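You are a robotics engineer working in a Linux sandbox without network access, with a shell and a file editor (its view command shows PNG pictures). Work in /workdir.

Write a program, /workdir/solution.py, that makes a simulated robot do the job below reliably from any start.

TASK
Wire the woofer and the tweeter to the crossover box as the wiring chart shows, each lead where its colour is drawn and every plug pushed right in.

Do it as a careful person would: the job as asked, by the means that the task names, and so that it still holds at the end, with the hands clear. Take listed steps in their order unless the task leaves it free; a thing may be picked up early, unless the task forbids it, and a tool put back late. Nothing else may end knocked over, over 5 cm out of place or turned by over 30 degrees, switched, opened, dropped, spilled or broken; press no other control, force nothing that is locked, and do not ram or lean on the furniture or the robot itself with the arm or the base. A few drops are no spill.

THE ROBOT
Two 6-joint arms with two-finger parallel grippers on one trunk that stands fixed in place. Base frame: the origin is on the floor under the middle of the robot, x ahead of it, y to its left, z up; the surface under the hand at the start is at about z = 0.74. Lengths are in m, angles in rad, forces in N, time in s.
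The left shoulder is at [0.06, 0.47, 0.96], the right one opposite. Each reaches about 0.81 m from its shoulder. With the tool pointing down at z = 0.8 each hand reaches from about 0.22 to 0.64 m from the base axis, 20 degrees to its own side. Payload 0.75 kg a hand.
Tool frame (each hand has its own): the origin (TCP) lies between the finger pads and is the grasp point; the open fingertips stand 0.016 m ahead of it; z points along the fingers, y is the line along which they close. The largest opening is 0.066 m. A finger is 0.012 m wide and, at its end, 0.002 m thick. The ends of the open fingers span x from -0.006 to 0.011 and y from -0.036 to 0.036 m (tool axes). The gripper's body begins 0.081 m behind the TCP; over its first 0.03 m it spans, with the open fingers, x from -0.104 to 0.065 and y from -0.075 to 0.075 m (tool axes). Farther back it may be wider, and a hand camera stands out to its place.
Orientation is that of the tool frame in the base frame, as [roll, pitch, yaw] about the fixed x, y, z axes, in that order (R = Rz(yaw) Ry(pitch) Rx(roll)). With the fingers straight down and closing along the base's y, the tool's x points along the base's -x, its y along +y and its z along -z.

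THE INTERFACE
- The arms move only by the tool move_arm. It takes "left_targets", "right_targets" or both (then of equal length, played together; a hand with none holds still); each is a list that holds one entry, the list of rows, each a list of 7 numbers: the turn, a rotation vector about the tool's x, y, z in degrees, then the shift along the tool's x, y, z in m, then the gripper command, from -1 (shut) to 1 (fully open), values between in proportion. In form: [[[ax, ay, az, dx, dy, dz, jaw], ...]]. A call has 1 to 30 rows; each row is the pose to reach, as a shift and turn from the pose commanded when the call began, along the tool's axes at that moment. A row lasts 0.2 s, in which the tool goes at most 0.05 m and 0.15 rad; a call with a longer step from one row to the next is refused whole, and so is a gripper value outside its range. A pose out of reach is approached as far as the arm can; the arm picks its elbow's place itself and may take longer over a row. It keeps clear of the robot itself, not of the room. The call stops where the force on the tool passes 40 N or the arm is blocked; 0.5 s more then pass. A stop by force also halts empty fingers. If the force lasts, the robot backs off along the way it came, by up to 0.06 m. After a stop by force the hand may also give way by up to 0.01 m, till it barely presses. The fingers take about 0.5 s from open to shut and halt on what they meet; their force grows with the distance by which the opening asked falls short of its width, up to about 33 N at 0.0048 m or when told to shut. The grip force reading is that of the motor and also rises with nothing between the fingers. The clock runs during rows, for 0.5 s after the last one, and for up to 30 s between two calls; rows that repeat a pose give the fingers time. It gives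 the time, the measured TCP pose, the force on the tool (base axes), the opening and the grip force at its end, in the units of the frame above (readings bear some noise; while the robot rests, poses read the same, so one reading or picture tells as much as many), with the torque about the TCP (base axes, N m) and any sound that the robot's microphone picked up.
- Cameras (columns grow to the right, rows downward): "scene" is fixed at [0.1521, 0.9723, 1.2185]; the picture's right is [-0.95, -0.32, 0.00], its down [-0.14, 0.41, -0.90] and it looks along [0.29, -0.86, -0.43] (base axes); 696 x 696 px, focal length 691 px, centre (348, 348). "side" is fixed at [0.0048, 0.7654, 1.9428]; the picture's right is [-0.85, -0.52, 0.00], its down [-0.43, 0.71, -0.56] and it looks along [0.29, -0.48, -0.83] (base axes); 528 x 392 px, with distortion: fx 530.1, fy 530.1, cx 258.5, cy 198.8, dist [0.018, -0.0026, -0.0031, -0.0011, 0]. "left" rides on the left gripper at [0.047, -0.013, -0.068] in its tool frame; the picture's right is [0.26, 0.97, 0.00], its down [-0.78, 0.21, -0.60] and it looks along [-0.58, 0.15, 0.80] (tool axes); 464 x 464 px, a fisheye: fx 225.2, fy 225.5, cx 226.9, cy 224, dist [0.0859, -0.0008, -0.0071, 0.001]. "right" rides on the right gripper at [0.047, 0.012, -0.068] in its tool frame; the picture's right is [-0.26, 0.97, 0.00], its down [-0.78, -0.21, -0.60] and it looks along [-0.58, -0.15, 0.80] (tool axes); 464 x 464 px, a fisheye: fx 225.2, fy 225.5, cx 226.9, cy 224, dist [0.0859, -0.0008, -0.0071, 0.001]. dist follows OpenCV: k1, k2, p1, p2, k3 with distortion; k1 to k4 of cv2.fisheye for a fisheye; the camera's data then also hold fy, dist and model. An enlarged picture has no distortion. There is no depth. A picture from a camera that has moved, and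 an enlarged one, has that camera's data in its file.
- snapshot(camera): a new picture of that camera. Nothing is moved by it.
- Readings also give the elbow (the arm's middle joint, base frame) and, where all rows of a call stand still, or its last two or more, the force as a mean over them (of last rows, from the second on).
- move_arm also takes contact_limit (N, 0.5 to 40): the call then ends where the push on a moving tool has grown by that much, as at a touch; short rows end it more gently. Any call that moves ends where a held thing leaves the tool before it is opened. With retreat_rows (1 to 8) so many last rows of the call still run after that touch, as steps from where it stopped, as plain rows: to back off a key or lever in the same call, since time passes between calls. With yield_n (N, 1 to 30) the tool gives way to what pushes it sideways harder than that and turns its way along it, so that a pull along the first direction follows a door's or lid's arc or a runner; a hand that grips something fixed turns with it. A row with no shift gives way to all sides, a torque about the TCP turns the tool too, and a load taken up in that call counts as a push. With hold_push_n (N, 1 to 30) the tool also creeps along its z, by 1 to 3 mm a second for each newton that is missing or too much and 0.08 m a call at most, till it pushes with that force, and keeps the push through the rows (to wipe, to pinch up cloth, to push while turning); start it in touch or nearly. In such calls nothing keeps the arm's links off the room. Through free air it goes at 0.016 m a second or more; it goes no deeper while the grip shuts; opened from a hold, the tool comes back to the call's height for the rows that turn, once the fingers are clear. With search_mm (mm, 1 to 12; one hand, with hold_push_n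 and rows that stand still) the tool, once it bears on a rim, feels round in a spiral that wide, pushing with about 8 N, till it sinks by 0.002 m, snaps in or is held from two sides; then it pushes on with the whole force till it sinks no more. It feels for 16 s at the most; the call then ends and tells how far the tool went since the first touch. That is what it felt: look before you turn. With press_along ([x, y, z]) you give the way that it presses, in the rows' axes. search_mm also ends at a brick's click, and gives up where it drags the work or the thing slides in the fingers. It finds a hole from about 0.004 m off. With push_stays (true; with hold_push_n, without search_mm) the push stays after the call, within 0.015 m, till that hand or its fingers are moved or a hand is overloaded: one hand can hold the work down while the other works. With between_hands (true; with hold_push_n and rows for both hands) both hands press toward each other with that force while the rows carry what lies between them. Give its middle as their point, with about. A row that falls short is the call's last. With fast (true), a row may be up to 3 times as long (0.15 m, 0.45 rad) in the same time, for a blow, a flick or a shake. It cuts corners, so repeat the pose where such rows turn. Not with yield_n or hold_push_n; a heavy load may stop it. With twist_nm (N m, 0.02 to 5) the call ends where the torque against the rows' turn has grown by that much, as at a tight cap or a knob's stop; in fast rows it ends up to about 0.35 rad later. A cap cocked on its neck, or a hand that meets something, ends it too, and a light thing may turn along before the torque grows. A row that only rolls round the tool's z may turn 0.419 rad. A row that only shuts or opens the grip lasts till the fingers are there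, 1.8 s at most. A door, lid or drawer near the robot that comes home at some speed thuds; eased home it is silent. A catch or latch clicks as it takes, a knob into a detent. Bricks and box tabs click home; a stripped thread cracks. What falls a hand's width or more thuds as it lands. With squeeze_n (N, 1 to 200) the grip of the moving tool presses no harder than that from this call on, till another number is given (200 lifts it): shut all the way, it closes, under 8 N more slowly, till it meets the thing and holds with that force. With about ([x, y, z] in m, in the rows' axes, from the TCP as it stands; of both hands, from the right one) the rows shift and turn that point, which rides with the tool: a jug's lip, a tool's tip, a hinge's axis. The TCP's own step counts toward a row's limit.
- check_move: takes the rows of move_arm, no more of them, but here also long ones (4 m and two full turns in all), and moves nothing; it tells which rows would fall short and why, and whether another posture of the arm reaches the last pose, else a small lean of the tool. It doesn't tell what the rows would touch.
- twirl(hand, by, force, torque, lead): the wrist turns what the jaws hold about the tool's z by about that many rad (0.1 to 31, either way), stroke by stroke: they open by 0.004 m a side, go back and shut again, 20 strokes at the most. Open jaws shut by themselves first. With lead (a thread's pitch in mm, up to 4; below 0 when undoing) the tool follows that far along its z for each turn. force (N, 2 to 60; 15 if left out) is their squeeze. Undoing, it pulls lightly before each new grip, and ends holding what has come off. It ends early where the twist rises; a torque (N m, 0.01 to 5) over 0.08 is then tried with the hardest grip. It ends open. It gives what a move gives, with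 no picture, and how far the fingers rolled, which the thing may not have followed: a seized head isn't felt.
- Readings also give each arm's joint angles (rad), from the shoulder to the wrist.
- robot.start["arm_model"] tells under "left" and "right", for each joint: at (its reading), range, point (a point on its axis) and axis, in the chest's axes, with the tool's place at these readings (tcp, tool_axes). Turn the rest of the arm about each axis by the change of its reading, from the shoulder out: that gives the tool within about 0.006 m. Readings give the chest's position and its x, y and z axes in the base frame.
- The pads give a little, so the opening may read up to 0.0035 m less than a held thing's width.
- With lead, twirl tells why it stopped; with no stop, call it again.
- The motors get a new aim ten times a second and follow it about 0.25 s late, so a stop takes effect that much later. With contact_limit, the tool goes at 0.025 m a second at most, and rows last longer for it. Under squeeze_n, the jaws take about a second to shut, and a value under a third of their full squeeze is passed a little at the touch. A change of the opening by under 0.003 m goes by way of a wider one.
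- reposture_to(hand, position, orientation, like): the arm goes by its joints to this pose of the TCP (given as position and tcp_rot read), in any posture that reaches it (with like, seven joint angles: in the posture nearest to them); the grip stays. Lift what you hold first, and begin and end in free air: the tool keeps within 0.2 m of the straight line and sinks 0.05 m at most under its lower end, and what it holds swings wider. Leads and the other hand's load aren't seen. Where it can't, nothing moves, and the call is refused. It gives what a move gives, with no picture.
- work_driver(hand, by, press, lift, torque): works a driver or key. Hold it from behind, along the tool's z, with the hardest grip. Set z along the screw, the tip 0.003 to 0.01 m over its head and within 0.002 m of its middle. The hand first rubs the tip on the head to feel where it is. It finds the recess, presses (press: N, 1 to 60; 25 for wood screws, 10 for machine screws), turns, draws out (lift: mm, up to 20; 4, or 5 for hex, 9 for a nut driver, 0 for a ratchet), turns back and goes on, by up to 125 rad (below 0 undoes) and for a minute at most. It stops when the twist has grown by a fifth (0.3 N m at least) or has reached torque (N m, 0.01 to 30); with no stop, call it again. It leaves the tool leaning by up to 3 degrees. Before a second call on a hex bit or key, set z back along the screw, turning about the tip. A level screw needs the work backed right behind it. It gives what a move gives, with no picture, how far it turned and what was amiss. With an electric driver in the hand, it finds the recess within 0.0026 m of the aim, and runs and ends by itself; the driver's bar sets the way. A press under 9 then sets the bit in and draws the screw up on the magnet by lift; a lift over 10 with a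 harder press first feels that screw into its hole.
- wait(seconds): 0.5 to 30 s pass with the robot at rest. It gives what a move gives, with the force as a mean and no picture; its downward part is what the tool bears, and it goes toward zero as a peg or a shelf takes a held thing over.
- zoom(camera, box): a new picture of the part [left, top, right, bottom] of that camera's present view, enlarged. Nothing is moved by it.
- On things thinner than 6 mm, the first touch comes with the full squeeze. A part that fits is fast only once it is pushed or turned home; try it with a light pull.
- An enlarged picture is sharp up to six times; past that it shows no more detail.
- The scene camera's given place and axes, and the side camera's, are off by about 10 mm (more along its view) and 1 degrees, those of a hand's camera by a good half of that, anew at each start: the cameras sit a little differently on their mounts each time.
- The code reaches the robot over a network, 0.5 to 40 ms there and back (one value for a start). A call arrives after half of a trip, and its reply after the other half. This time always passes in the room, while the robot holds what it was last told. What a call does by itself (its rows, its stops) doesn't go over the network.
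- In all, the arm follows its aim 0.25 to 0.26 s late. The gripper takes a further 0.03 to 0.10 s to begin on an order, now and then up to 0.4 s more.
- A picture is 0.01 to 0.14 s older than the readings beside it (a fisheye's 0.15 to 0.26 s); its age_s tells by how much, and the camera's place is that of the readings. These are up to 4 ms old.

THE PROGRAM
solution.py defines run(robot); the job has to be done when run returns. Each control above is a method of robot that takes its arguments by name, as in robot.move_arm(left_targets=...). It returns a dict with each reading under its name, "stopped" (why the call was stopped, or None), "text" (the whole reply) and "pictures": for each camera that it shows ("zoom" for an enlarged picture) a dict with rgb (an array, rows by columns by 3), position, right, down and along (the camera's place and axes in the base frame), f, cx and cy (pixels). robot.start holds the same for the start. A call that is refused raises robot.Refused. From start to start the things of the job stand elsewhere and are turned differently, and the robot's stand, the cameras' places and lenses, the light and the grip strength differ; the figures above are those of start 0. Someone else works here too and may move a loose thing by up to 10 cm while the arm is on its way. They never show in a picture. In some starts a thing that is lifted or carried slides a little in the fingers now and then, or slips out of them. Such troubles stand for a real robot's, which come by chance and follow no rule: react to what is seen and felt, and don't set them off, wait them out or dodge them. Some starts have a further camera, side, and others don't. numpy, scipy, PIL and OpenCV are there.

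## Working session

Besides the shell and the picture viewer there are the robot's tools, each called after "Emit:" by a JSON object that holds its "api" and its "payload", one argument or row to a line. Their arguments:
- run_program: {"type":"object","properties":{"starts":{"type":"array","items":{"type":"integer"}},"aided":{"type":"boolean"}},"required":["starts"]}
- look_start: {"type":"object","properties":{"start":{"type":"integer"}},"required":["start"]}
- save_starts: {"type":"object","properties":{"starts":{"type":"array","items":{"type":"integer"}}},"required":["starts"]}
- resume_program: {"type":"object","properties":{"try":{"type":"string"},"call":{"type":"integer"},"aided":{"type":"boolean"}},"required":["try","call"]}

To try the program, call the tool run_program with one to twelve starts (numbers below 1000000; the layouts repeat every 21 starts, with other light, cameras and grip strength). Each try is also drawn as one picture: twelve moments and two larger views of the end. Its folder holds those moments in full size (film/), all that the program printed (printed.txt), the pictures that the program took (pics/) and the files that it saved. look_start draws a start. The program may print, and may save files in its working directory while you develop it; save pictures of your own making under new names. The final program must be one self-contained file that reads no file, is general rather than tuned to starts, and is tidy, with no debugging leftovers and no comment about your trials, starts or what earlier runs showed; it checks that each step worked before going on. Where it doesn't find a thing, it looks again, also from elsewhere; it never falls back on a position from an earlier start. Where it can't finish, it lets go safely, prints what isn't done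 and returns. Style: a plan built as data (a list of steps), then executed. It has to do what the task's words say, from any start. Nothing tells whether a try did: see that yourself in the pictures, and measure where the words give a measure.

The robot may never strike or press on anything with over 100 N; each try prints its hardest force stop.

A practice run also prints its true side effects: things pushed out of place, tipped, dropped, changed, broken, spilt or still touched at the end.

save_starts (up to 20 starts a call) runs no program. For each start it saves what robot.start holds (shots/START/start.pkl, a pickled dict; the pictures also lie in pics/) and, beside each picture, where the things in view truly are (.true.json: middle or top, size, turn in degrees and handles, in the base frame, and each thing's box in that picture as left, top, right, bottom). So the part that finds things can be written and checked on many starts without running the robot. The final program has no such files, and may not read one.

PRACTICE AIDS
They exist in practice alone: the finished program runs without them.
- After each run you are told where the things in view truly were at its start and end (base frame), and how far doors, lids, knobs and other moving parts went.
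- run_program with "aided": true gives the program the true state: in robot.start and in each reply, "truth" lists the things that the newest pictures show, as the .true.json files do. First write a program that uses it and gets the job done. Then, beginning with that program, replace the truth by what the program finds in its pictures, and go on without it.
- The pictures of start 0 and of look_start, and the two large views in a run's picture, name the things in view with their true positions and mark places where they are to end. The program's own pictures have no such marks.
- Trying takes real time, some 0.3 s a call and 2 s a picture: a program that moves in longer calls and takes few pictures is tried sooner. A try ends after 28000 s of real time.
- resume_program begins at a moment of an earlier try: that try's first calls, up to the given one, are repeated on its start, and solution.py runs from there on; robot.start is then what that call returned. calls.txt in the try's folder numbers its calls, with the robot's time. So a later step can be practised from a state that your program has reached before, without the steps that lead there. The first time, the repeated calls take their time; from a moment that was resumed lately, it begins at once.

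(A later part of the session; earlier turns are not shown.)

Emit:
{"api": "run_program", "payload": {
  "starts": [2100,2101,2102,2103,2104,2105,2106,2107,2108,2109,2110]
}}

```text
start 2100: the program ran to its end; ended at 507 s after 450 calls; force stops 0; side effects: none; picture: runs/048_start2100/film.png
truly, at the start (base frame, m): red test lead middle [0.345, 0.389, 0.743]; red plug middle [0.413, 0.482, 0.746], turned -56.0 degrees; red plug middle [0.457, 0.415, 0.746], turned -56.0 degrees; black test lead middle [0.321, 0.172, 0.743]; black plug middle [0.385, 0.268, 0.746], turned -54.0 degrees; black plug middle [0.432, 0.203, 0.746], turned -54.0 degrees; yellow test lead middle [0.337, 0.053, 0.743]; yellow plug middle [0.441, 0.102, 0.746], turned -85.0 degrees; yellow plug middle [0.447, 0.022, 0.746], turned -85.0 degrees; blue test lead middle [0.26, -0.128, 0.742]; blue plug middle [0.357, -0.067, 0.746], turned -78.0 degrees; blue plug middle [0.374, -0.145, 0.746], turned -78.0 degrees; woofer test box middle [0.595, 0.369, 0.784], turned -86.0 degrees; tweeter test box middle [0.597, -0.121, 0.784], turned -89.0 degrees; crossover box middle [0.573, 0.136, 0.782], turned -90.0 degrees
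truly, at the end (base frame, m): red test lead middle [0.396, 0.309, 0.759]; red plug middle [0.507, 0.389, 0.78], turned -87.0 degrees; red plug middle [0.488, 0.226, 0.78], turned -90.0 degrees; black test lead middle [0.398, 0.259, 0.759]; black plug middle [0.511, 0.337, 0.78], turned -86.0 degrees; black plug middle [0.487, 0.174, 0.78], turned -90.0 degrees; yellow test lead middle [0.413, -0.029, 0.758]; yellow plug middle [0.487, 0.098, 0.78], turned -90.0 degrees; yellow plug middle [0.511, -0.148, 0.78], turned -90.0 degrees; blue test lead middle [0.396, -0.03, 0.759]; blue plug middle [0.487, 0.046, 0.78], turned -90.0 degrees; blue plug middle [0.51, -0.096, 0.78], turned -89.0 degrees; thumb nut middle [0.36, -0.435, 0.747], turned -90.0 degrees; thumb nut middle [0.39, -0.51, 0.747], turned -90.0 degrees; grey coil middle [0.44, -0.425, 0.749], turned -65.0 degrees; thumb nut middle [0.46, -0.51, 0.747], turned -90.0 degrees
All eight plugs are right in.

start 2101: the program ran to its end; ended at 579 s after 500 calls; force stops 0; side effects: none; picture: runs/048_start2101/film.png
truly, at the start (base frame, m): red test lead middle [0.306, 0.187, 0.743]; red plug middle [0.399, 0.24, 0.746], turned -81.0 degrees; red plug middle [0.427, 0.166, 0.746], turned -85.0 degrees; black test lead middle [0.311, 0.172, 0.744]; black plug middle [0.423, 0.202, 0.746], turned -98.0 degrees; black plug middle [0.413, 0.121, 0.746], turned -95.0 degrees; yellow test lead middle [0.301, -0.121, 0.743]; yellow plug middle [0.391, -0.049, 0.746], turned -72.0 degrees; yellow plug middle [0.416, -0.125, 0.746], turned -72.0 degrees; blue test lead middle [0.283, -0.309, 0.743]; blue plug middle [0.364, -0.227, 0.746], turned -65.0 degrees; blue plug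 middle [0.397, -0.3, 0.746], turned -65.0 degrees; crossover box middle [0.546, -0.009, 0.782], turned -89.0 degrees; woofer test box middle [0.548, 0.227, 0.784], turned -92.0 degrees; tweeter test box middle [0.532, -0.274, 0.784], turned -94.0 degrees
truly, at the end (base frame, m): red test lead middle [0.363, 0.15, 0.764]; red plug middle [0.463, 0.256, 0.78], turned -91.0 degrees; red plug middle [0.458, 0.079, 0.78], turned -89.0 degrees; black test lead middle [0.362, 0.122, 0.764]; black plug middle [0.462, 0.204, 0.78], turned -92.0 degrees; black plug middle [0.46, 0.027, 0.78], turned -89.0 degrees; yellow test lead middle [0.363, -0.167, 0.763]; yellow plug middle [0.461, -0.049, 0.78], turned -89.0 degrees; yellow plug middle [0.444, -0.293, 0.78], turned -94.0 degrees; blue test lead middle [0.352, -0.165, 0.76]; blue plug middle [0.462, -0.101, 0.78], turned -89.0 degrees; blue plug middle [0.448, -0.241, 0.78], turned -94.0 degrees; thumb nut middle [0.31, -0.585, 0.747], turned -90.0 degrees; grey coil middle [0.39, -0.575, 0.749], turned -65.0 degrees; new diaphragm middle [0.335, 0.605, 0.748], turned -98.0 degrees; cream coil middle [0.485, -0.555, 0.753], turned -105.0 degrees
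the black plug in LOW -: a lead pulls at the black plug
All eight plugs are right in.

start 2102: the program ran to its end; ended at 610 s after 524 calls; force stops 0; side effects: none; picture: runs/048_start2102/film.png
truly, at the start (base frame, m): red test lead middle [0.401, 0.452, 0.743]; red plug middle [0.506, 0.498, 0.746], turned -87.0 degrees; red plug middle [0.511, 0.418, 0.746], turned -87.0 degrees; black test lead middle [0.336, 0.23, 0.743]; black plug middle [0.451, 0.234, 0.746], turned -109.0 degrees; black plug middle [0.425, 0.158, 0.746], turned -109.0 degrees; yellow test lead middle [0.355, 0.094, 0.743]; yellow plug middle [0.47, 0.098, 0.746], turned -109.0 degrees; yellow plug middle [0.444, 0.022, 0.746], turned -109.0 degrees; blue test lead middle [0.379, -0.035, 0.743]; blue plug middle [0.49, -0.061, 0.746], turned -124.0 degrees; blue plug middle [0.446, -0.128, 0.746], turned -124.0 degrees; woofer test box middle [0.637, 0.381, 0.784], turned -93.0 degrees; crossover box middle [0.65, 0.135, 0.782], turned -90.0 degrees
truly, at the end (base frame, m): red test lead middle [0.459, 0.317, 0.761]; red plug middle [0.552, 0.411, 0.78], turned -93.0 degrees; red plug middle [0.564, 0.225, 0.78], turned -90.0 degrees; black test lead middle [0.459, 0.265, 0.759]; black plug middle [0.55, 0.36, 0.78], turned -93.0 degrees; black plug middle [0.564, 0.173, 0.78], turned -90.0 degrees; yellow test lead middle [0.47, -0.019, 0.762]; yellow plug middle [0.565, 0.097, 0.78], turned -90.0 degrees; yellow plug middle [0.557, -0.141, 0.78], turned -94.0 degrees; blue test lead middle [0.459, -0.017, 0.759]; blue plug middle [0.565, 0.045, 0.78], turned -90.0 degrees; blue plug middle [0.56, -0.089, 0.78], turned -94.0 degrees; thumb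 nut middle [0.41, -0.435, 0.747], turned -90.0 degrees; thumb nut middle [0.44, -0.51, 0.747], turned -90.0 degrees; grey coil middle [0.49, -0.425, 0.749], turned -65.0 degrees; thumb nut middle [0.51, -0.51, 0.747], turned -90.0 degrees
the yellow plug in tweeter -: the fingers hold the yellow plug too near an end
All eight plugs are right in.

start 2103: the program ran to its end; ended at 559 s after 486 calls; force stops 0; side effects: none; picture: runs/048_start2103/film.png
truly, at the start (base frame, m): red test lead middle [0.316, 0.106, 0.743]; red plug middle [0.404, 0.18, 0.746], turned -70.0 degrees; red plug middle [0.431, 0.104, 0.746], turned -70.0 degrees; black test lead middle [0.272, -0.023, 0.743]; black plug middle [0.384, -0.003, 0.746], turned -97.0 degrees; black plug middle [0.372, -0.085, 0.747], turned -104.0 degrees; yellow test lead middle [0.32, -0.128, 0.743]; yellow plug middle [0.431, -0.126, 0.746], turned -110.0 degrees; yellow plug middle [0.411, -0.205, 0.746], turned -111.0 degrees; blue test lead middle [0.284, -0.259, 0.743]; blue plug middle [0.398, -0.251, 0.746], turned -106.0 degrees; blue plug middle [0.376, -0.328, 0.746], turned -106.0 degrees; tweeter test box middle [0.595, -0.325, 0.784], turned -93.0 degrees; woofer test box middle [0.6, 0.185, 0.784], turned -90.0 degrees; crossover box middle [0.588, -0.069, 0.782], turned -89.0 degrees
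truly, at the end (base frame, m): red test lead middle [0.41, 0.117, 0.759]; red plug middle [0.514, 0.211, 0.78], turned -90.0 degrees; red plug middle [0.501, 0.02, 0.78], turned -89.0 degrees; black test lead middle [0.41, 0.067, 0.76]; black plug middle [0.514, 0.159, 0.78], turned -90.0 degrees; black plug middle [0.502, -0.032, 0.78], turned -89.0 degrees; yellow test lead middle [0.414, -0.227, 0.763]; yellow plug middle [0.503, -0.108, 0.78], turned -89.0 degrees; yellow plug middle [0.508, -0.347, 0.78], turned -93.0 degrees; blue test lead middle [0.403, -0.226, 0.76]; blue plug middle [0.504, -0.16, 0.78], turned -89.0 degrees; blue plug middle [0.51, -0.295, 0.78], turned -93.0 degrees; new diaphragm middle [0.385, 0.555, 0.748], turned -98.0 degrees; thumb nut middle [0.36, -0.635, 0.747], turned -90.0 degrees; grey coil middle [0.44, -0.625, 0.749], turned -65.0 degrees; reject tray middle [0.525, 0.535, 0.752], turned -90.0 degrees
All eight plugs are right in.

start 2104: the program ran to its end; ended at 559 s after 489 calls; force stops 0; side effects: none; picture: runs/048_start2104/film.png
truly, at the start (base frame, m): red test lead middle [0.316, 0.208, 0.743]; red plug middle [0.402, 0.284, 0.746], turned -69.0 degrees; red plug middle [0.431, 0.209, 0.746], turned -69.0 degrees; black test lead middle [0.29, 0.049, 0.743]; black plug middle [0.391, 0.104, 0.746], turned -82.0 degrees; black plug middle [0.403, 0.025, 0.746], turned -82.0 degrees; yellow test lead middle [0.329, -0.106, 0.743]; yellow plug middle [0.408, -0.023, 0.746], turned -64.0 degrees; yellow plug middle [0.443, -0.095, 0.746], turned -64.0 degrees; blue test lead middle [0.294, -0.243, 0.743]; blue plug middle [0.401, -0.204, 0.746], turned -90.0 degrees; blue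 plug middle [0.401, -0.284, 0.746], turned -90.0 degrees; tweeter test box middle [0.585, -0.221, 0.784], turned -84.0 degrees; crossover box middle [0.583, 0.024, 0.782], turned -88.0 degrees; woofer test box middle [0.577, 0.271, 0.784], turned -90.0 degrees
truly, at the end (base frame, m): red test lead middle [0.394, 0.203, 0.759]; red plug middle [0.491, 0.297, 0.78], turned -89.0 degrees; red plug middle [0.494, 0.111, 0.78], turned -88.0 degrees; black test lead middle [0.393, 0.152, 0.766]; black plug middle [0.491, 0.245, 0.78], turned -89.0 degrees; black plug middle [0.496, 0.059, 0.78], turned -88.0 degrees; yellow test lead middle [0.41, -0.14, 0.764]; yellow plug middle [0.499, -0.018, 0.78], turned -88.0 degrees; yellow plug middle [0.502, -0.256, 0.78], turned -84.0 degrees; blue test lead middle [0.396, -0.14, 0.76]; blue plug middle [0.501, -0.069, 0.78], turned -88.0 degrees; blue plug middle [0.497, -0.204, 0.78], turned -84.0 degrees; thumb nut middle [0.36, -0.535, 0.747], turned -90.0 degrees; grey coil middle [0.44, -0.525, 0.749], turned -65.0 degrees; thumb nut middle [0.39, -0.61, 0.747], turned -90.0 degrees; new diaphragm middle [0.385, 0.655, 0.748], turned -98.0 degrees
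All eight plugs are right in.

start 2105: the program ran to its end; ended at 561 s after 487 calls; force stops 0; side effects: none; picture: runs/048_start2105/film.png
truly, at the start (base frame, m): red test lead middle [0.257, 0.287, 0.743]; red plug middle [0.372, 0.287, 0.746], turned -111.0 degrees; red plug middle [0.344, 0.212, 0.746], turned -111.0 degrees; black test lead middle [0.244, 0.102, 0.743]; black plug middle [0.357, 0.125, 0.746], turned -99.0 degrees; black plug middle [0.344, 0.046, 0.746], turned -99.0 degrees; yellow test lead middle [0.273, -0.093, 0.743]; yellow plug middle [0.376, -0.043, 0.746], turned -85.0 degrees; yellow plug middle [0.384, -0.122, 0.746], turned -85.0 degrees; blue test lead middle [0.316, -0.339, 0.743]; blue plug middle [0.384, -0.247, 0.746], turned -57.0 degrees; blue plug middle [0.428, -0.314, 0.746], turned -57.0 degrees; crossover box middle [0.534, -0.026, 0.782], turned -97.0 degrees; woofer test box middle [0.537, 0.224, 0.784], turned -96.0 degrees; tweeter test box middle [0.55, -0.265, 0.784], turned -90.0 degrees
truly, at the end (base frame, m): red test lead middle [0.358, 0.172, 0.761]; red plug middle [0.455, 0.259, 0.78], turned -97.0 degrees; red plug middle [0.46, 0.073, 0.78], turned -97.0 degrees; black test lead middle [0.353, 0.12, 0.759]; black plug middle [0.449, 0.207, 0.78], turned -96.0 degrees; black plug middle [0.454, 0.022, 0.78], turned -97.0 degrees; yellow test lead middle [0.365, -0.172, 0.764]; yellow plug middle [0.445, -0.054, 0.78], turned -97.0 degrees; yellow plug middle [0.464, -0.291, 0.78], turned -90.0 degrees; blue test lead middle [0.348, -0.17, 0.761]; blue plug middle [0.439, -0.105, 0.78], turned -96.0 degrees; blue plug middle [0.464, -0.239, 0.78], turned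 -90.0 degrees; thumb nut middle [0.31, -0.585, 0.747], turned -90.0 degrees; grey coil middle [0.39, -0.575, 0.749], turned -65.0 degrees; new diaphragm middle [0.335, 0.605, 0.748], turned -98.0 degrees; cream coil middle [0.485, -0.555, 0.753], turned -105.0 degrees
All eight plugs are right in.

start 2106: the program ran to its end; ended at 550 s after 466 calls; force stops 0; side effects: none; picture: runs/048_start2106/film.png
truly, at the start (base frame, m): red test lead middle [0.354, 0.295, 0.745]; red plug middle [0.432, 0.381, 0.746], turned -65.0 degrees; red plug middle [0.467, 0.309, 0.746], turned -61.0 degrees; black test lead middle [0.362, 0.241, 0.743]; black plug middle [0.477, 0.236, 0.746], turned -112.0 degrees; black plug middle [0.446, 0.162, 0.746], turned -113.0 degrees; yellow test lead middle [0.366, 0.015, 0.743]; yellow plug middle [0.475, 0.05, 0.746], turned -93.0 degrees; yellow plug middle [0.472, -0.03, 0.746], turned -93.0 degrees; blue test lead middle [0.366, -0.144, 0.743]; blue plug middle [0.468, -0.09, 0.746], turned -82.0 degrees; blue plug middle [0.478, -0.169, 0.746], turned -82.0 degrees; tweeter test box middle [0.644, -0.13, 0.784], turned -95.0 degrees; woofer test box middle [0.63, 0.389, 0.784], turned -91.0 degrees; crossover box middle [0.65, 0.135, 0.782], turned -90.0 degrees
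truly, at the end (base frame, m): red test lead middle [0.457, 0.318, 0.758]; red plug middle [0.544, 0.416, 0.78], turned -90.0 degrees; red plug middle [0.564, 0.225, 0.78], turned -90.0 degrees; black test lead middle [0.457, 0.266, 0.759]; black plug middle [0.544, 0.364, 0.78], turned -90.0 degrees; black plug middle [0.564, 0.173, 0.78], turned -90.0 degrees; yellow test lead middle [0.471, -0.023, 0.762]; yellow plug middle [0.564, 0.097, 0.78], turned -90.0 degrees; yellow plug middle [0.556, -0.149, 0.78], turned -95.0 degrees; blue test lead middle [0.459, -0.037, 0.762]; blue plug middle [0.564, 0.045, 0.78], turned -89.0 degrees; blue plug middle [0.56, -0.097, 0.78], turned -95.0 degrees; thumb nut middle [0.41, -0.435, 0.747], turned -90.0 degrees; thumb nut middle [0.44, -0.51, 0.747], turned -90.0 degrees; grey coil middle [0.49, -0.425, 0.749], turned -65.0 degrees; thumb nut middle [0.51, -0.51, 0.747], turned -90.0 degrees
All eight plugs are right in.

start 2107: the program ran to its end; ended at 562 s after 484 calls; force stops 0; side effects: none; picture: runs/048_start2107/film.png
truly, at the start (base frame, m): red test lead middle [0.333, 0.431, 0.743]; red plug middle [0.448, 0.436, 0.746], turned -108.0 degrees; red plug middle [0.424, 0.36, 0.746], turned -108.0 degrees; black test lead middle [0.308, 0.213, 0.743]; black plug middle [0.423, 0.218, 0.746], turned -108.0 degrees; black plug middle [0.398, 0.142, 0.746], turned -108.0 degrees; yellow test lead middle [0.295, 0.07, 0.743]; yellow plug middle [0.409, 0.082, 0.746], turned -105.0 degrees; yellow plug middle [0.389, 0.005, 0.746], turned -104.0 degrees; blue test lead middle [0.295, -0.148, 0.743]; blue plug middle [0.41, -0.139, 0.746], turned -106.0 degrees; blue plug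 middle [0.388, -0.216, 0.746], turned -106.0 degrees; woofer test box middle [0.588, 0.325, 0.784], turned -98.0 degrees; crossover box middle [0.6, 0.085, 0.782], turned -90.0 degrees; tweeter test box middle [0.587, -0.155, 0.784], turned -99.0 degrees
truly, at the end (base frame, m): red test lead middle [0.412, 0.27, 0.761]; red plug middle [0.506, 0.362, 0.78], turned -97.0 degrees; red plug middle [0.514, 0.175, 0.78], turned -90.0 degrees; black test lead middle [0.41, 0.219, 0.759]; black plug middle [0.499, 0.31, 0.78], turned -97.0 degrees; black plug middle [0.514, 0.123, 0.78], turned -90.0 degrees; yellow test lead middle [0.409, -0.053, 0.764]; yellow plug middle [0.514, 0.047, 0.78], turned -89.0 degrees; yellow plug middle [0.498, -0.167, 0.78], turned -99.0 degrees; blue test lead middle [0.406, -0.052, 0.76]; blue plug middle [0.514, -0.005, 0.78], turned -90.0 degrees; blue plug middle [0.506, -0.116, 0.78], turned -99.0 degrees; thumb nut middle [0.36, -0.485, 0.747], turned -90.0 degrees; grey coil middle [0.44, -0.475, 0.749], turned -65.0 degrees; thumb nut middle [0.39, -0.56, 0.747], turned -90.0 degrees; thumb nut middle [0.46, -0.56, 0.747], turned -90.0 degrees
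All eight plugs are right in.

start 2108: the program ran to its end; ended at 520 s after 454 calls; force stops 0; side effects: none; picture: runs/048_start2108/film.png
truly, at the start (base frame, m): red test lead middle [0.257, 0.428, 0.742]; red plug middle [0.37, 0.407, 0.746], turned -121.0 degrees; red plug middle [0.328, 0.338, 0.746], turned -121.0 degrees; black test lead middle [0.279, 0.213, 0.743]; black plug middle [0.393, 0.232, 0.746], turned -101.0 degrees; black plug middle [0.378, 0.153, 0.746], turned -101.0 degrees; yellow test lead middle [0.315, 0.014, 0.743]; yellow plug middle [0.42, 0.06, 0.746], turned -87.0 degrees; yellow plug middle [0.425, -0.02, 0.746], turned -87.0 degrees; blue test lead middle [0.254, -0.055, 0.743]; blue plug middle [0.367, -0.081, 0.746], turned -121.0 degrees; blue plug middle [0.322, -0.147, 0.746], turned -125.0 degrees; woofer test box middle [0.575, 0.39, 0.784], turned -89.0 degrees; tweeter test box middle [0.585, -0.105, 0.784], turned -88.0 degrees; crossover box middle [0.582, 0.134, 0.782], turned -94.0 degrees
truly, at the end (base frame, m): red test lead middle [0.396, 0.323, 0.761]; red plug middle [0.489, 0.416, 0.78], turned -89.0 degrees; red plug middle [0.503, 0.23, 0.78], turned -94.0 degrees; black test lead middle [0.395, 0.271, 0.759]; black plug middle [0.489, 0.363, 0.78], turned -89.0 degrees; black plug middle [0.499, 0.178, 0.78], turned -94.0 degrees; yellow test lead middle [0.407, -0.016, 0.763]; yellow plug middle [0.493, 0.102, 0.78], turned -94.0 degrees; yellow plug middle [0.501, -0.134, 0.78], turned -88.0 degrees; blue test lead middle [0.391, -0.017, 0.76]; blue plug middle [0.489, 0.05, 0.78], turned -94.0 degrees; blue plug middle [0.498, -0.082, 0.78], turned -88.0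 degrees; thumb nut middle [0.36, -0.435, 0.747], turned -90.0 degrees; thumb nut middle [0.39, -0.51, 0.747], turned -90.0 degrees; grey coil middle [0.44, -0.425, 0.749], turned -65.0 degrees; thumb nut middle [0.46, -0.51, 0.747], turned -90.0 degrees
All eight plugs are right in.

start 2109: the program ran to its end; ended at 585 s after 485 calls; force stops 0; side effects: none; picture: runs/048_start2109/film.png
truly, at the start (base frame, m): red test lead middle [0.342, 0.136, 0.743]; red plug middle [0.445, 0.187, 0.746], turned -84.0 degrees; red plug middle [0.453, 0.107, 0.746], turned -84.0 degrees; black test lead middle [0.357, -0.044, 0.743]; black plug middle [0.446, 0.028, 0.746], turned -71.0 degrees; black plug middle [0.472, -0.048, 0.746], turned -71.0 degrees; yellow test lead middle [0.347, -0.166, 0.743]; yellow plug middle [0.439, -0.097, 0.746], turned -73.0 degrees; yellow plug middle [0.462, -0.173, 0.746], turned -73.0 degrees; blue test lead middle [0.406, -0.317, 0.743]; blue plug middle [0.518, -0.342, 0.746], turned -123.0 degrees; blue plug middle [0.475, -0.409, 0.746], turned -123.0 degrees; tweeter test box middle [0.649, -0.296, 0.784], turned -90.0 degrees; crossover box middle [0.65, -0.065, 0.782], turned -90.0 degrees
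truly, at the end (base frame, m): red test lead middle [0.464, 0.123, 0.759]; red plug middle [0.557, 0.221, 0.78], turned -91.0 degrees; red plug middle [0.564, 0.025, 0.78], turned -90.0 degrees; black test lead middle [0.463, 0.07, 0.761]; black plug middle [0.556, 0.169, 0.78], turned -92.0 degrees; black plug middle [0.564, -0.027, 0.78], turned -90.0 degrees; yellow test lead middle [0.469, -0.212, 0.762]; yellow plug middle [0.564, -0.103, 0.78], turned -90.0 degrees; yellow plug middle [0.563, -0.323, 0.78], turned -90.0 degrees; blue test lead middle [0.459, -0.213, 0.76]; blue plug middle [0.564, -0.155, 0.78], turned -90.0 degrees; blue plug middle [0.563, -0.27, 0.78], turned -90.0 degrees; new diaphragm middle [0.435, 0.555, 0.748], turned -98.0 degrees; thumb nut middle [0.41, -0.635, 0.747], turned -90.0 degrees; grey coil middle [0.49, -0.625, 0.749], turned -65.0 degrees; reject tray middle [0.575, 0.535, 0.752], turned -90.0 degrees
All eight plugs are right in.

start 2110: the program ran to its end; ended at 544 s after 461 calls; force stops 0; side effects: none; picture: runs/048_start2110/film.png
truly, at the start (base frame, m): red test lead middle [0.24, 0.198, 0.741]; red plug middle [0.35, 0.233, 0.746], turned -93.0 degrees; red plug middle [0.346, 0.153, 0.746], turned -93.0 degrees; black test lead middle [0.303, 0.105, 0.743]; black plug middle [0.424, 0.113, 0.746], turned -116.0 degrees; black plug middle [0.389, 0.041, 0.746], turned -116.0 degrees; yellow test lead middle [0.313, -0.079, 0.743]; yellow plug middle [0.422, -0.042, 0.746], turned -91.0 degrees; yellow plug middle [0.42, -0.122, 0.746], turned -91.0 degrees; blue test lead middle [0.36, -0.209, 0.743]; blue plug middle [0.469, -0.171, 0.746], turned -91.0 degrees;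 blue plug middle [0.467, -0.251, 0.746], turned -91.0 degrees; crossover box middle [0.592, -0.027, 0.782], turned -90.0 degrees; tweeter test box middle [0.59, -0.289, 0.784], turned -91.0 degrees; woofer test box middle [0.572, 0.217, 0.784], turned -89.0 degrees
truly, at the end (base frame, m): red test lead middle [0.396, 0.145, 0.764]; red plug middle [0.486, 0.242, 0.78], turned -89.0 degrees; red plug middle [0.506, 0.063, 0.78], turned -90.0 degrees; black test lead middle [0.399, 0.085, 0.759]; black plug middle [0.486, 0.19, 0.78], turned -89.0 degrees; black plug middle [0.506, 0.011, 0.78], turned -90.0 degrees; yellow test lead middle [0.413, -0.186, 0.772]; yellow plug middle [0.507, -0.066, 0.78], turned -89.0 degrees; yellow plug middle [0.504, -0.312, 0.78], turned -92.0 degrees; blue test lead middle [0.406, -0.185, 0.761]; blue plug middle [0.507, -0.117, 0.78], turned -90.0 degrees; blue plug middle [0.505, -0.261, 0.78], turned -91.0 degrees; thumb nut middle [0.36, -0.585, 0.747], turned -90.0 degrees; new diaphragm middle [0.385, 0.605, 0.748], turned -98.0 degrees; grey coil middle [0.44, -0.575, 0.749], turned -65.0 degrees; thumb nut middle [0.39, -0.66, 0.747], turned -90.0 degrees
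All eight plugs are right in.
```

Emit:
{"api": "run_program", "payload": {
  "starts": [2111,2112,2113,2114,2115,2116,2117,2118,2119,2120]
}}

```text
start 2111: the program ran to its end; ended at 531 s after 459 calls; force stops 0; side effects: none; picture: runs/049_start2111/film.png
truly, at the start (base frame, m): red test lead middle [0.383, 0.411, 0.743]; red plug middle [0.497, 0.399, 0.746], turned -116.0 degrees; red plug middle [0.462, 0.328, 0.746], turned -116.0 degrees; black test lead middle [0.309, 0.139, 0.743]; black plug middle [0.42, 0.108, 0.746], turned -126.0 degrees; black plug middle [0.373, 0.044, 0.746], turned -126.0 degrees; yellow test lead middle [0.332, -0.132, 0.743]; yellow plug middle [0.425, -0.064, 0.746], turned -74.0 degrees; yellow plug middle [0.446, -0.142, 0.746], turned -74.0 degrees; blue test lead middle [0.27, -0.262, 0.743]; blue plug middle [0.344, -0.173, 0.746], turned -60.0 degrees; blue plug middle [0.383, -0.244, 0.746], turned -61.0 degrees; tweeter test box middle [0.589, -0.229, 0.784], turned -89.0 degrees; crossover box middle [0.591, 0.022, 0.782], turned -91.0 degrees
truly, at the end (base frame, m): red test lead middle [0.402, 0.198, 0.761]; red plug middle [0.499, 0.286, 0.78], turned -89.0 degrees; red plug middle [0.507, 0.114, 0.78], turned -91.0 degrees; black test lead middle [0.402, 0.149, 0.759]; black plug middle [0.499, 0.234, 0.78], turned -89.0 degrees; black plug middle [0.506, 0.062, 0.78], turned -91.0 degrees; yellow test lead middle [0.414, -0.135, 0.763]; yellow plug middle [0.504, -0.014, 0.78], turned -91.0 degrees; yellow plug middle [0.503, -0.257, 0.78], turned -89.0 degrees; blue test lead middle [0.4, -0.134, 0.76]; blue plug middle [0.503, -0.066, 0.78], turned -91.0 degrees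; blue plug middle [0.502, -0.204, 0.78], turned -89.0 degrees; thumb nut middle [0.36, -0.535, 0.747], turned -90.0 degrees; grey coil middle [0.44, -0.525, 0.749], turned -65.0 degrees; thumb nut middle [0.39, -0.61, 0.747], turned -90.0 degrees; new diaphragm middle [0.385, 0.655, 0.748], turned -98.0 degrees
All eight plugs are right in.

start 2112: the program ran to its end; ended at 635 s after 547 calls; force stops 0; side effects: none; picture: runs/049_start2112/film.png
truly, at the start (base frame, m): red test lead middle [0.257, 0.286, 0.743]; red plug middle [0.371, 0.278, 0.746], turned -114.0 degrees; red plug middle [0.338, 0.205, 0.746], turned -114.0 degrees; black test lead middle [0.246, 0.054, 0.744]; black plug middle [0.343, 0.114, 0.746], turned -78.0 degrees; black plug middle [0.359, 0.037, 0.746], turned -79.0 degrees; yellow test lead middle [0.256, -0.032, 0.744]; yellow plug middle [0.367, -0.051, 0.746], turned -117.0 degrees; yellow plug middle [0.332, -0.12, 0.746], turned -121.0 degrees; blue test lead middle [0.287, -0.18, 0.743]; blue plug middle [0.401, -0.194, 0.746], turned -117.0 degrees; blue plug middle [0.364, -0.265, 0.746], turned -117.0 degrees; crossover box middle [0.534, -0.027, 0.782], turned -93.0 degrees; woofer test box middle [0.523, 0.225, 0.784], turned -93.0 degrees; tweeter test box middle [0.547, -0.264, 0.784], turned -90.0 degrees
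truly, at the end (base frame, m): red test lead middle [0.348, 0.161, 0.759]; red plug middle [0.438, 0.255, 0.78], turned -92.0 degrees; red plug middle [0.453, 0.067, 0.78], turned -93.0 degrees; black test lead middle [0.382, 0.064, 0.77]; black plug middle [0.436, 0.203, 0.78], turned -91.0 degrees; black plug middle [0.45, 0.015, 0.78], turned -93.0 degrees; yellow test lead middle [0.374, -0.149, 0.768]; yellow plug middle [0.446, -0.06, 0.78], turned -94.0 degrees; yellow plug middle [0.46, -0.289, 0.78], turned -90.0 degrees; blue test lead middle [0.35, -0.18, 0.758]; blue plug middle [0.443, -0.112, 0.78], turned -93.0 degrees; blue plug middle [0.461, -0.237, 0.78], turned -90.0 degrees; thumb nut middle [0.31, -0.585, 0.747], turned -90.0 degrees; grey coil middle [0.39, -0.575, 0.749], turned -65.0 degrees; new diaphragm middle [0.335, 0.605, 0.748], turned -98.0 degrees; cream coil middle [0.485, -0.555, 0.753], turned -105.0 degrees
the blue plug in HIGH -: the fingers do not get round the blue plug
the blue plug in HIGH -: a lead pulls at the blue plug
the blue plug in HIGH -: a lead pulls at the blue plug
All eight plugs are right in.

start 2113: the program ran to its end; ended at 559 s after 480 calls; force stops 0; side effects: none; picture: runs/049_start2113/film.png
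truly, at the start (base frame, m): red test lead middle [0.283, 0.229, 0.743]; red plug middle [0.377, 0.295, 0.746], turned -75.0 degrees; red plug middle [0.397, 0.218, 0.746], turned -75.0 degrees; black test lead middle [0.324, 0.026, 0.744]; black plug middle [0.397, 0.115, 0.746], turned -58.0 degrees; black plug middle [0.431, 0.056, 0.746], turned -55.0 degrees; yellow test lead middle [0.341, -0.081, 0.744]; yellow plug middle [0.435, -0.023, 0.746], turned -82.0 degrees; yellow plug middle [0.458, -0.098, 0.746], turned -78.0 degrees; blue test lead middle [0.255, -0.135, 0.742]; blue plug middle [0.357, -0.08, 0.746], turned -78.0 degrees; blue plug middle [0.367, -0.158, 0.746], turned -82.0 degrees; tweeter test box middle [0.575, -0.218, 0.784], turned -90.0 degrees; crossover box middle [0.588, 0.024, 0.782], turned -87.0 degrees
truly, at the end (base frame, m): red test lead middle [0.405, 0.211, 0.758]; red plug middle [0.501, 0.303, 0.78], turned -83.0 degrees; red plug middle [0.497, 0.109, 0.78], turned -87.0 degrees; black test lead middle [0.408, 0.148, 0.757]; black plug middle [0.508, 0.252, 0.78], turned -82.0 degrees; black plug middle [0.5, 0.057, 0.78], turned -87.0 degrees; yellow test lead middle [0.404, -0.132, 0.762]; yellow plug middle [0.505, -0.019, 0.78], turned -87.0 degrees; yellow plug middle [0.489, -0.245, 0.78], turned -90.0 degrees; blue test lead middle [0.394, -0.131, 0.76]; blue plug middle [0.508, -0.071, 0.78], turned -87.0 degrees; blue plug middle [0.489, -0.193, 0.78], turned -90.0 degrees; thumb nut middle [0.36, -0.535, 0.747], turned -90.0 degrees; grey coil middle [0.44, -0.525, 0.749], turned -65.0 degrees; thumb nut middle [0.39, -0.61, 0.747], turned -90.0 degrees; thumb nut middle [0.46, -0.61, 0.747], turned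 -90.0 degrees
All eight plugs are right in.

start 2114: the program ran to its end; ended at 593 s after 499 calls; force stops 0; side effects: none; picture: runs/049_start2114/film.png
truly, at the start (base frame, m): red test lead middle [0.32, 0.371, 0.743]; red plug middle [0.435, 0.377, 0.746], turned -107.0 degrees; red plug middle [0.411, 0.301, 0.746], turned -107.0 degrees; black test lead middle [0.361, 0.194, 0.743]; black plug middle [0.468, 0.236, 0.746], turned -89.0 degrees; black plug middle [0.469, 0.156, 0.746], turned -89.0 degrees; yellow test lead middle [0.333, -0.011, 0.743]; yellow plug middle [0.428, 0.056, 0.746], turned -75.0 degrees; yellow plug middle [0.447, -0.024, 0.746], turned -75.0 degrees; blue test lead middle [0.339, -0.076, 0.744]; blue plug middle [0.454, -0.087, 0.746], turned -115.0 degrees; blue plug middle [0.419, -0.159, 0.746], turned -116.0 degrees; tweeter test box middle [0.636, -0.172, 0.784], turned -97.0 degrees; crossover box middle [0.65, 0.091, 0.782], turned -90.0 degrees; woofer test box middle [0.65, 0.335, 0.784], turned -90.0 degrees
truly, at the end (base frame, m): red test lead middle [0.465, 0.272, 0.759]; red plug middle [0.564, 0.361, 0.78], turned -90.0 degrees; red plug middle [0.564, 0.181, 0.78], turned -90.0 degrees; black test lead middle [0.464, 0.222, 0.763]; black plug middle [0.564, 0.309, 0.78], turned -90.0 degrees; black plug middle [0.564, 0.129, 0.78], turned -90.0 degrees; yellow test lead middle [0.465, -0.06, 0.765]; yellow plug middle [0.564, 0.053, 0.78], turned -90.0 degrees; yellow plug middle [0.548, -0.188, 0.78], turned -97.0 degrees; blue test lead middle [0.456, -0.057, 0.759]; blue plug middle [0.564, 0.001, 0.78], turned -90.0 degrees; blue plug middle [0.554, -0.137,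 0.78], turned -97.0 degrees; thumb nut middle [0.41, -0.485, 0.747], turned -90.0 degrees; thumb nut middle [0.44, -0.56, 0.747], turned -90.0 degrees; grey coil middle [0.49, -0.475, 0.749], turned -65.0 degrees; thumb nut middle [0.51, -0.56, 0.747], turned -90.0 degrees
All eight plugs are right in.

start 2115: the program ran to its end; ended at 571 s after 498 calls; force stops 0; side effects: none; picture: runs/049_start2115/film.png
truly, at the start (base frame, m): red test lead middle [0.314, 0.176, 0.743]; red plug middle [0.406, 0.245, 0.746], turned -74.0 degrees; red plug middle [0.429, 0.168, 0.746], turned -74.0 degrees; black test lead middle [0.292, -0.039, 0.744]; black plug middle [0.38, 0.038, 0.746], turned -68.0 degrees; black plug middle [0.405, -0.039, 0.746], turned -70.0 degrees; yellow test lead middle [0.328, -0.123, 0.743]; yellow plug middle [0.443, -0.11, 0.746], turned -104.0 degrees; yellow plug middle [0.423, -0.188, 0.746], turned -104.0 degrees; blue test lead middle [0.332, -0.408, 0.743]; blue plug middle [0.427, -0.343, 0.746], turned -76.0 degrees; blue plug middle [0.446, -0.421, 0.746], turned -76.0 degrees; woofer test box middle [0.58, 0.182, 0.784], turned -90.0 degrees; crossover box middle [0.588, -0.054, 0.782], turned -87.0 degrees
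truly, at the end (base frame, m): red test lead middle [0.395, 0.117, 0.764]; red plug middle [0.494, 0.208, 0.78], turned -90.0 degrees; red plug middle [0.498, 0.032, 0.78], turned -87.0 degrees; black test lead middle [0.398, 0.066, 0.758]; black plug middle [0.494, 0.156, 0.78], turned -90.0 degrees; black plug middle [0.501, -0.02, 0.78], turned -87.0 degrees; yellow test lead middle [0.409, -0.214, 0.763]; yellow plug middle [0.504, -0.096, 0.78], turned -87.0 degrees; yellow plug middle [0.494, -0.339, 0.78], turned -95.0 degrees; blue test lead middle [0.4, -0.214, 0.76]; blue plug middle [0.507, -0.148, 0.78], turned -87.0 degrees; blue plug middle [0.499, -0.287, 0.78], turned -95.0 degrees; new diaphragm middle [0.385, 0.555, 0.748], turned -98.0 degrees; thumb nut middle [0.36, -0.635, 0.747], turned -90.0 degrees; grey coil middle [0.44, -0.625, 0.749], turned -65.0 degrees; reject tray middle [0.525, 0.535, 0.752], turned -90.0 degrees
All eight plugs are right in.

start 2116: the program ran to its end; ended at 578 s after 484 calls; force stops 0; side effects: none; picture: runs/049_start2116/film.png
truly, at the start (base frame, m): red test lead middle [0.309, 0.138, 0.743]; red plug middle [0.391, 0.218, 0.746], turned -66.0 degrees; red plug middle [0.423, 0.145, 0.746], turned -66.0 degrees; black test lead middle [0.314, -0.042, 0.743]; black plug middle [0.381, 0.051, 0.746], turned -56.0 degrees; black plug middle [0.426, -0.015, 0.746], turned -56.0 degrees; yellow test lead middle [0.349, -0.207, 0.743]; yellow plug middle [0.452, -0.155, 0.746], turned -83.0 degrees; yellow plug middle [0.461, -0.234, 0.746], turned -83.0 degrees; blue test lead middle [0.324, -0.404, 0.743]; blue plug middle [0.418, -0.338, 0.746], turned -75.0 degrees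; blue plug middle [0.439, -0.415, 0.746], turned -75.0 degrees; woofer test box middle [0.576, 0.177, 0.784], turned -92.0 degrees; crossover box middle [0.585, -0.069, 0.782], turned -94.0 degrees; tweeter test box middle [0.584, -0.314, 0.784], turned -89.0 degrees
truly, at the end (base frame, m): red test lead middle [0.399, 0.117, 0.759]; red plug middle [0.49, 0.205, 0.78], turned -91.0 degrees; red plug middle [0.506, 0.027, 0.78], turned -94.0 degrees; black test lead middle [0.394, 0.065, 0.764]; black plug middle [0.489, 0.153, 0.78], turned -91.0 degrees; black plug middle [0.502, -0.024, 0.78], turned -94.0 degrees; yellow test lead middle [0.409, -0.221, 0.763]; yellow plug middle [0.497, -0.1, 0.78], turned -94.0 degrees; yellow plug middle [0.499, -0.343, 0.78], turned -89.0 degrees; blue test lead middle [0.393, -0.22, 0.759]; blue plug middle [0.493, -0.152, 0.78], turned -94.0 degrees; blue plug middle [0.497, -0.291, 0.78], turned -89.0 degrees; new diaphragm middle [0.385, 0.555, 0.748], turned -98.0 degrees; thumb nut middle [0.36, -0.635, 0.747], turned -90.0 degrees; grey coil middle [0.44, -0.625, 0.749], turned -65.0 degrees; reject tray middle [0.525, 0.535, 0.752], turned -90.0 degrees
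All eight plugs are right in.

start 2117: the program ran to its end; ended at 535 s after 471 calls; force stops 0; side effects: none; picture: runs/049_start2117/film.png
truly, at the start (base frame, m): red test lead middle [0.293, 0.222, 0.743]; red plug middle [0.373, 0.304, 0.746], turned -65.0 degrees; red plug middle [0.407, 0.232, 0.746], turned -65.0 degrees; black test lead middle [0.358, 0.101, 0.743]; black plug middle [0.452, 0.166, 0.746], turned -76.0 degrees; black plug middle [0.472, 0.089, 0.746], turned -76.0 degrees; yellow test lead middle [0.317, -0.056, 0.743]; yellow plug middle [0.423, -0.011, 0.746], turned -87.0 degrees; yellow plug middle [0.427, -0.09, 0.746], turned -87.0 degrees; blue test lead middle [0.308, -0.203, 0.743]; blue plug middle [0.422, -0.212, 0.746], turned -115.0 degrees; blue plug middle [0.389, -0.285, 0.746], turned -115.0 degrees; tweeter test box middle [0.584, -0.221, 0.784], turned -90.0 degrees; crossover box middle [0.6, 0.035, 0.782], turned -90.0 degrees; woofer test box middle [0.593, 0.276, 0.784], turned -89.0 degrees
truly, at the end (base frame, m): red test lead middle [0.409, 0.206, 0.762]; red plug middle [0.507, 0.3, 0.78], turned -88.0 degrees; red plug middle [0.514, 0.125, 0.78], turned -90.0 degrees; black test lead middle [0.411, 0.157, 0.759]; black plug middle [0.508, 0.248, 0.78], turned -88.0 degrees; black plug middle [0.514, 0.073, 0.78], turned -90.0 degrees; yellow test lead middle [0.417, -0.122, 0.765]; yellow plug middle [0.514, -0.003, 0.78], turned -90.0 degrees; yellow plug middle [0.498, -0.247, 0.78], turned -90.0 degrees; blue test lead middle [0.403, -0.121, 0.761]; blue plug middle [0.514, -0.055, 0.78], turned -90.0 degrees; blue plug middle [0.498, -0.195, 0.78], turned -90.0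 degrees; thumb nut middle [0.36, -0.535, 0.747], turned -90.0 degrees; grey coil middle [0.44, -0.525, 0.749], turned -65.0 degrees; thumb nut middle [0.39, -0.61, 0.747], turned -90.0 degrees; thumb nut middle [0.46, -0.61, 0.747], turned -90.0 degrees
All eight plugs are right in.

start 2118: the program ran to its end; ended at 529 s after 461 calls; force stops 0; side effects: none; picture: runs/049_start2118/film.png
truly, at the start (base frame, m): red test lead middle [0.272, 0.303, 0.743]; red plug middle [0.352, 0.385, 0.746], turned -65.0 degrees; red plug middle [0.386, 0.313, 0.746], turned -65.0 degrees; black test lead middle [0.314, 0.108, 0.744]; black plug middle [0.403, 0.182, 0.746], turned -70.0 degrees; black plug middle [0.427, 0.104, 0.746], turned -71.0 degrees; yellow test lead middle [0.361, 0.042, 0.743]; yellow plug middle [0.474, 0.02, 0.746], turned -121.0 degrees; yellow plug middle [0.432, -0.048, 0.746], turned -121.0 degrees; blue test lead middle [0.35, -0.216, 0.743]; blue plug middle [0.463, -0.197, 0.746], turned -101.0 degrees; blue plug middle [0.448, -0.275, 0.746], turned -101.0 degrees; woofer test box middle [0.581, 0.32, 0.784], turned -85.0 degrees; tweeter test box middle [0.593, -0.159, 0.784], turned -89.0 degrees; crossover box middle [0.6, 0.085, 0.782], turned -90.0 degrees
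truly, at the end (base frame, m): red test lead middle [0.402, 0.249, 0.761]; red plug middle [0.493, 0.338, 0.78], turned -85.0 degrees; red plug middle [0.514, 0.175, 0.78], turned -90.0 degrees; black test lead middle [0.404, 0.199, 0.759]; black plug middle [0.497, 0.286, 0.78], turned -85.0 degrees; black plug middle [0.514, 0.123, 0.78], turned -90.0 degrees; yellow test lead middle [0.419, -0.069, 0.763]; yellow plug middle [0.514, 0.047, 0.78], turned -90.0 degrees; yellow plug middle [0.508, -0.186, 0.78], turned -89.0 degrees; blue test lead middle [0.406, -0.066, 0.761]; blue plug middle [0.514, -0.005, 0.78], turned -90.0 degrees; blue plug middle [0.507, -0.134, 0.78], turned -89.0 degrees; thumb nut middle [0.36, -0.485, 0.747], turned -90.0 degrees; grey coil middle [0.44, -0.475, 0.749], turned -65.0 degrees; thumb nut middle [0.39, -0.56, 0.747], turned -90.0 degrees; thumb nut middle [0.46, -0.56, 0.747], turned -90.0 degrees
All eight plugs are right in.

start 2119: the program ran to its end; ended at 559 s after 487 calls; force stops 0; side effects: none; picture: runs/049_start2119/film.png
truly, at the start (base frame, m): red test lead middle [0.284, 0.233, 0.743]; red plug middle [0.38, 0.296, 0.746], turned -77.0 degrees; red plug middle [0.397, 0.218, 0.746], turned -77.0 degrees; black test lead middle [0.337, 0.061, 0.743]; black plug middle [0.412, 0.148, 0.746], turned -61.0 degrees; black plug middle [0.45, 0.077, 0.746], turned -61.0 degrees; yellow test lead middle [0.323, -0.089, 0.743]; yellow plug middle [0.427, -0.041, 0.746], turned -86.0 degrees; yellow plug middle [0.433, -0.121, 0.746], turned -86.0 degrees; blue test lead middle [0.309, -0.231, 0.743]; blue plug middle [0.421, -0.257, 0.746], turned -124.0 degrees; blue plug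 middle [0.377, -0.324, 0.746], turned -124.0 degrees; tweeter test box middle [0.584, -0.265, 0.784], turned -103.0 degrees; crossover box middle [0.576, -0.013, 0.782], turned -89.0 degrees; woofer test box middle [0.588, 0.222, 0.784], turned -88.0 degrees
truly, at the end (base frame, m): red test lead middle [0.393, 0.156, 0.763]; red plug middle [0.501, 0.244, 0.78], turned -87.0 degrees; red plug middle [0.488, 0.076, 0.78], turned -89.0 degrees; black test lead middle [0.396, 0.108, 0.759]; black plug middle [0.503, 0.192, 0.78], turned -88.0 degrees; black plug middle [0.489, 0.024, 0.78], turned -89.0 degrees; yellow test lead middle [0.397, -0.156, 0.761]; yellow plug middle [0.491, -0.052, 0.78], turned -89.0 degrees; yellow plug middle [0.494, -0.271, 0.78], turned -103.0 degrees; blue test lead middle [0.394, -0.157, 0.76]; blue plug middle [0.492, -0.104, 0.78], turned -89.0 degrees; blue plug middle [0.506, -0.221, 0.78], turned -103.0 degrees; thumb nut middle [0.36, -0.585, 0.747], turned -90.0 degrees; new diaphragm middle [0.385, 0.605, 0.748], turned -98.0 degrees; grey coil middle [0.44, -0.575, 0.749], turned -65.0 degrees; thumb nut middle [0.39, -0.66, 0.747], turned -90.0 degrees
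All eight plugs are right in.

start 2120: the program ran to its end; ended at 585 s after 499 calls; force stops 0; side effects: none; picture: runs/049_start2120/film.png
truly, at the start (base frame, m): red test lead middle [0.282, 0.198, 0.743]; red plug middle [0.37, 0.272, 0.746], turned -70.0 degrees; red plug middle [0.397, 0.197, 0.746], turned -70.0 degrees; black test lead middle [0.255, 0.024, 0.744]; black plug middle [0.355, 0.081, 0.746], turned -77.0 degrees; black plug middle [0.368, 0.004, 0.746], turned -84.0 degrees; yellow test lead middle [0.251, -0.078, 0.743]; yellow plug middle [0.364, -0.074, 0.746], turned -111.0 degrees; yellow plug middle [0.34, -0.154, 0.746], turned -110.0 degrees; blue test lead middle [0.28, -0.221, 0.743]; blue plug middle [0.392, -0.195, 0.746], turned -97.0 degrees; blue plug middle [0.381, -0.275, 0.746], turned -97.0 degrees; tweeter test box middle [0.528, -0.282, 0.784], turned -94.0 degrees; crossover box middle [0.537, -0.022, 0.782], turned -88.0 degrees; woofer test box middle [0.541, 0.237, 0.784], turned -88.0 degrees
truly, at the end (base frame, m): red test lead middle [0.355, 0.163, 0.759]; red plug middle [0.455, 0.26, 0.78], turned -88.0 degrees; red plug middle [0.448, 0.065, 0.78], turned -88.0 degrees; black test lead middle [0.354, 0.113, 0.766]; black plug middle [0.456, 0.208, 0.78], turned -88.0 degrees; black plug middle [0.45, 0.013, 0.78], turned -88.0 degrees; yellow test lead middle [0.354, -0.179, 0.765]; yellow plug middle [0.453, -0.063, 0.78], turned -88.0 degrees; yellow plug middle [0.44, -0.302, 0.78], turned -94.0 degrees; blue test lead middle [0.346, -0.178, 0.76]; blue plug middle [0.455, -0.115, 0.78], turned -88.0 degrees; blue plug middle [0.444, -0.25, 0.78], turned -94.0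 degrees; thumb nut middle [0.31, -0.585, 0.747], turned -90.0 degrees; grey coil middle [0.39, -0.575, 0.749], turned -65.0 degrees; new diaphragm middle [0.335, 0.605, 0.748], turned -98.0 degrees; cream coil middle [0.485, -0.555, 0.753], turned -105.0 degrees
All eight plugs are right in.
```

```bash
cd /workdir/dev; cat ends.py; python3 ends.py 048
```

```text
"""ends.py BATCH: the last four socket close-ups of each try in a batch"""
import sys,glob,os,cv2,numpy as np
rows=[]
for run in sorted(glob.glob('/workdir/runs/'+sys.argv[1]+'_start*'),key=lambda r:int(r.split('start')[1])):
    fs=sorted(glob.glob(run+'/pics/*_zoom.png'),key=lambda f:int(os.path.basename(f).split('_')[0]))[-4:][::-1]
    ims=[(255*(cv2.resize(cv2.imread(f),(240,240),interpolation=cv2.INTER_AREA)[::-1,::-1]/255.)**0.6).astype(np.uint8) for f in fs]
    im=np.ascontiguousarray(np.hstack(ims)); cv2.putText(im,run.split('start')[1],(5,18),0,0.6,(0,160,0),2); rows.append(im)
if len(rows)%2: rows.append(np.zeros_like(rows[0]))
cv2.imwrite('/workdir/tmp/m.jpg',np.vstack([np.hstack(rows[i:i+2]) for i in range(0,len(rows),2)]))
```

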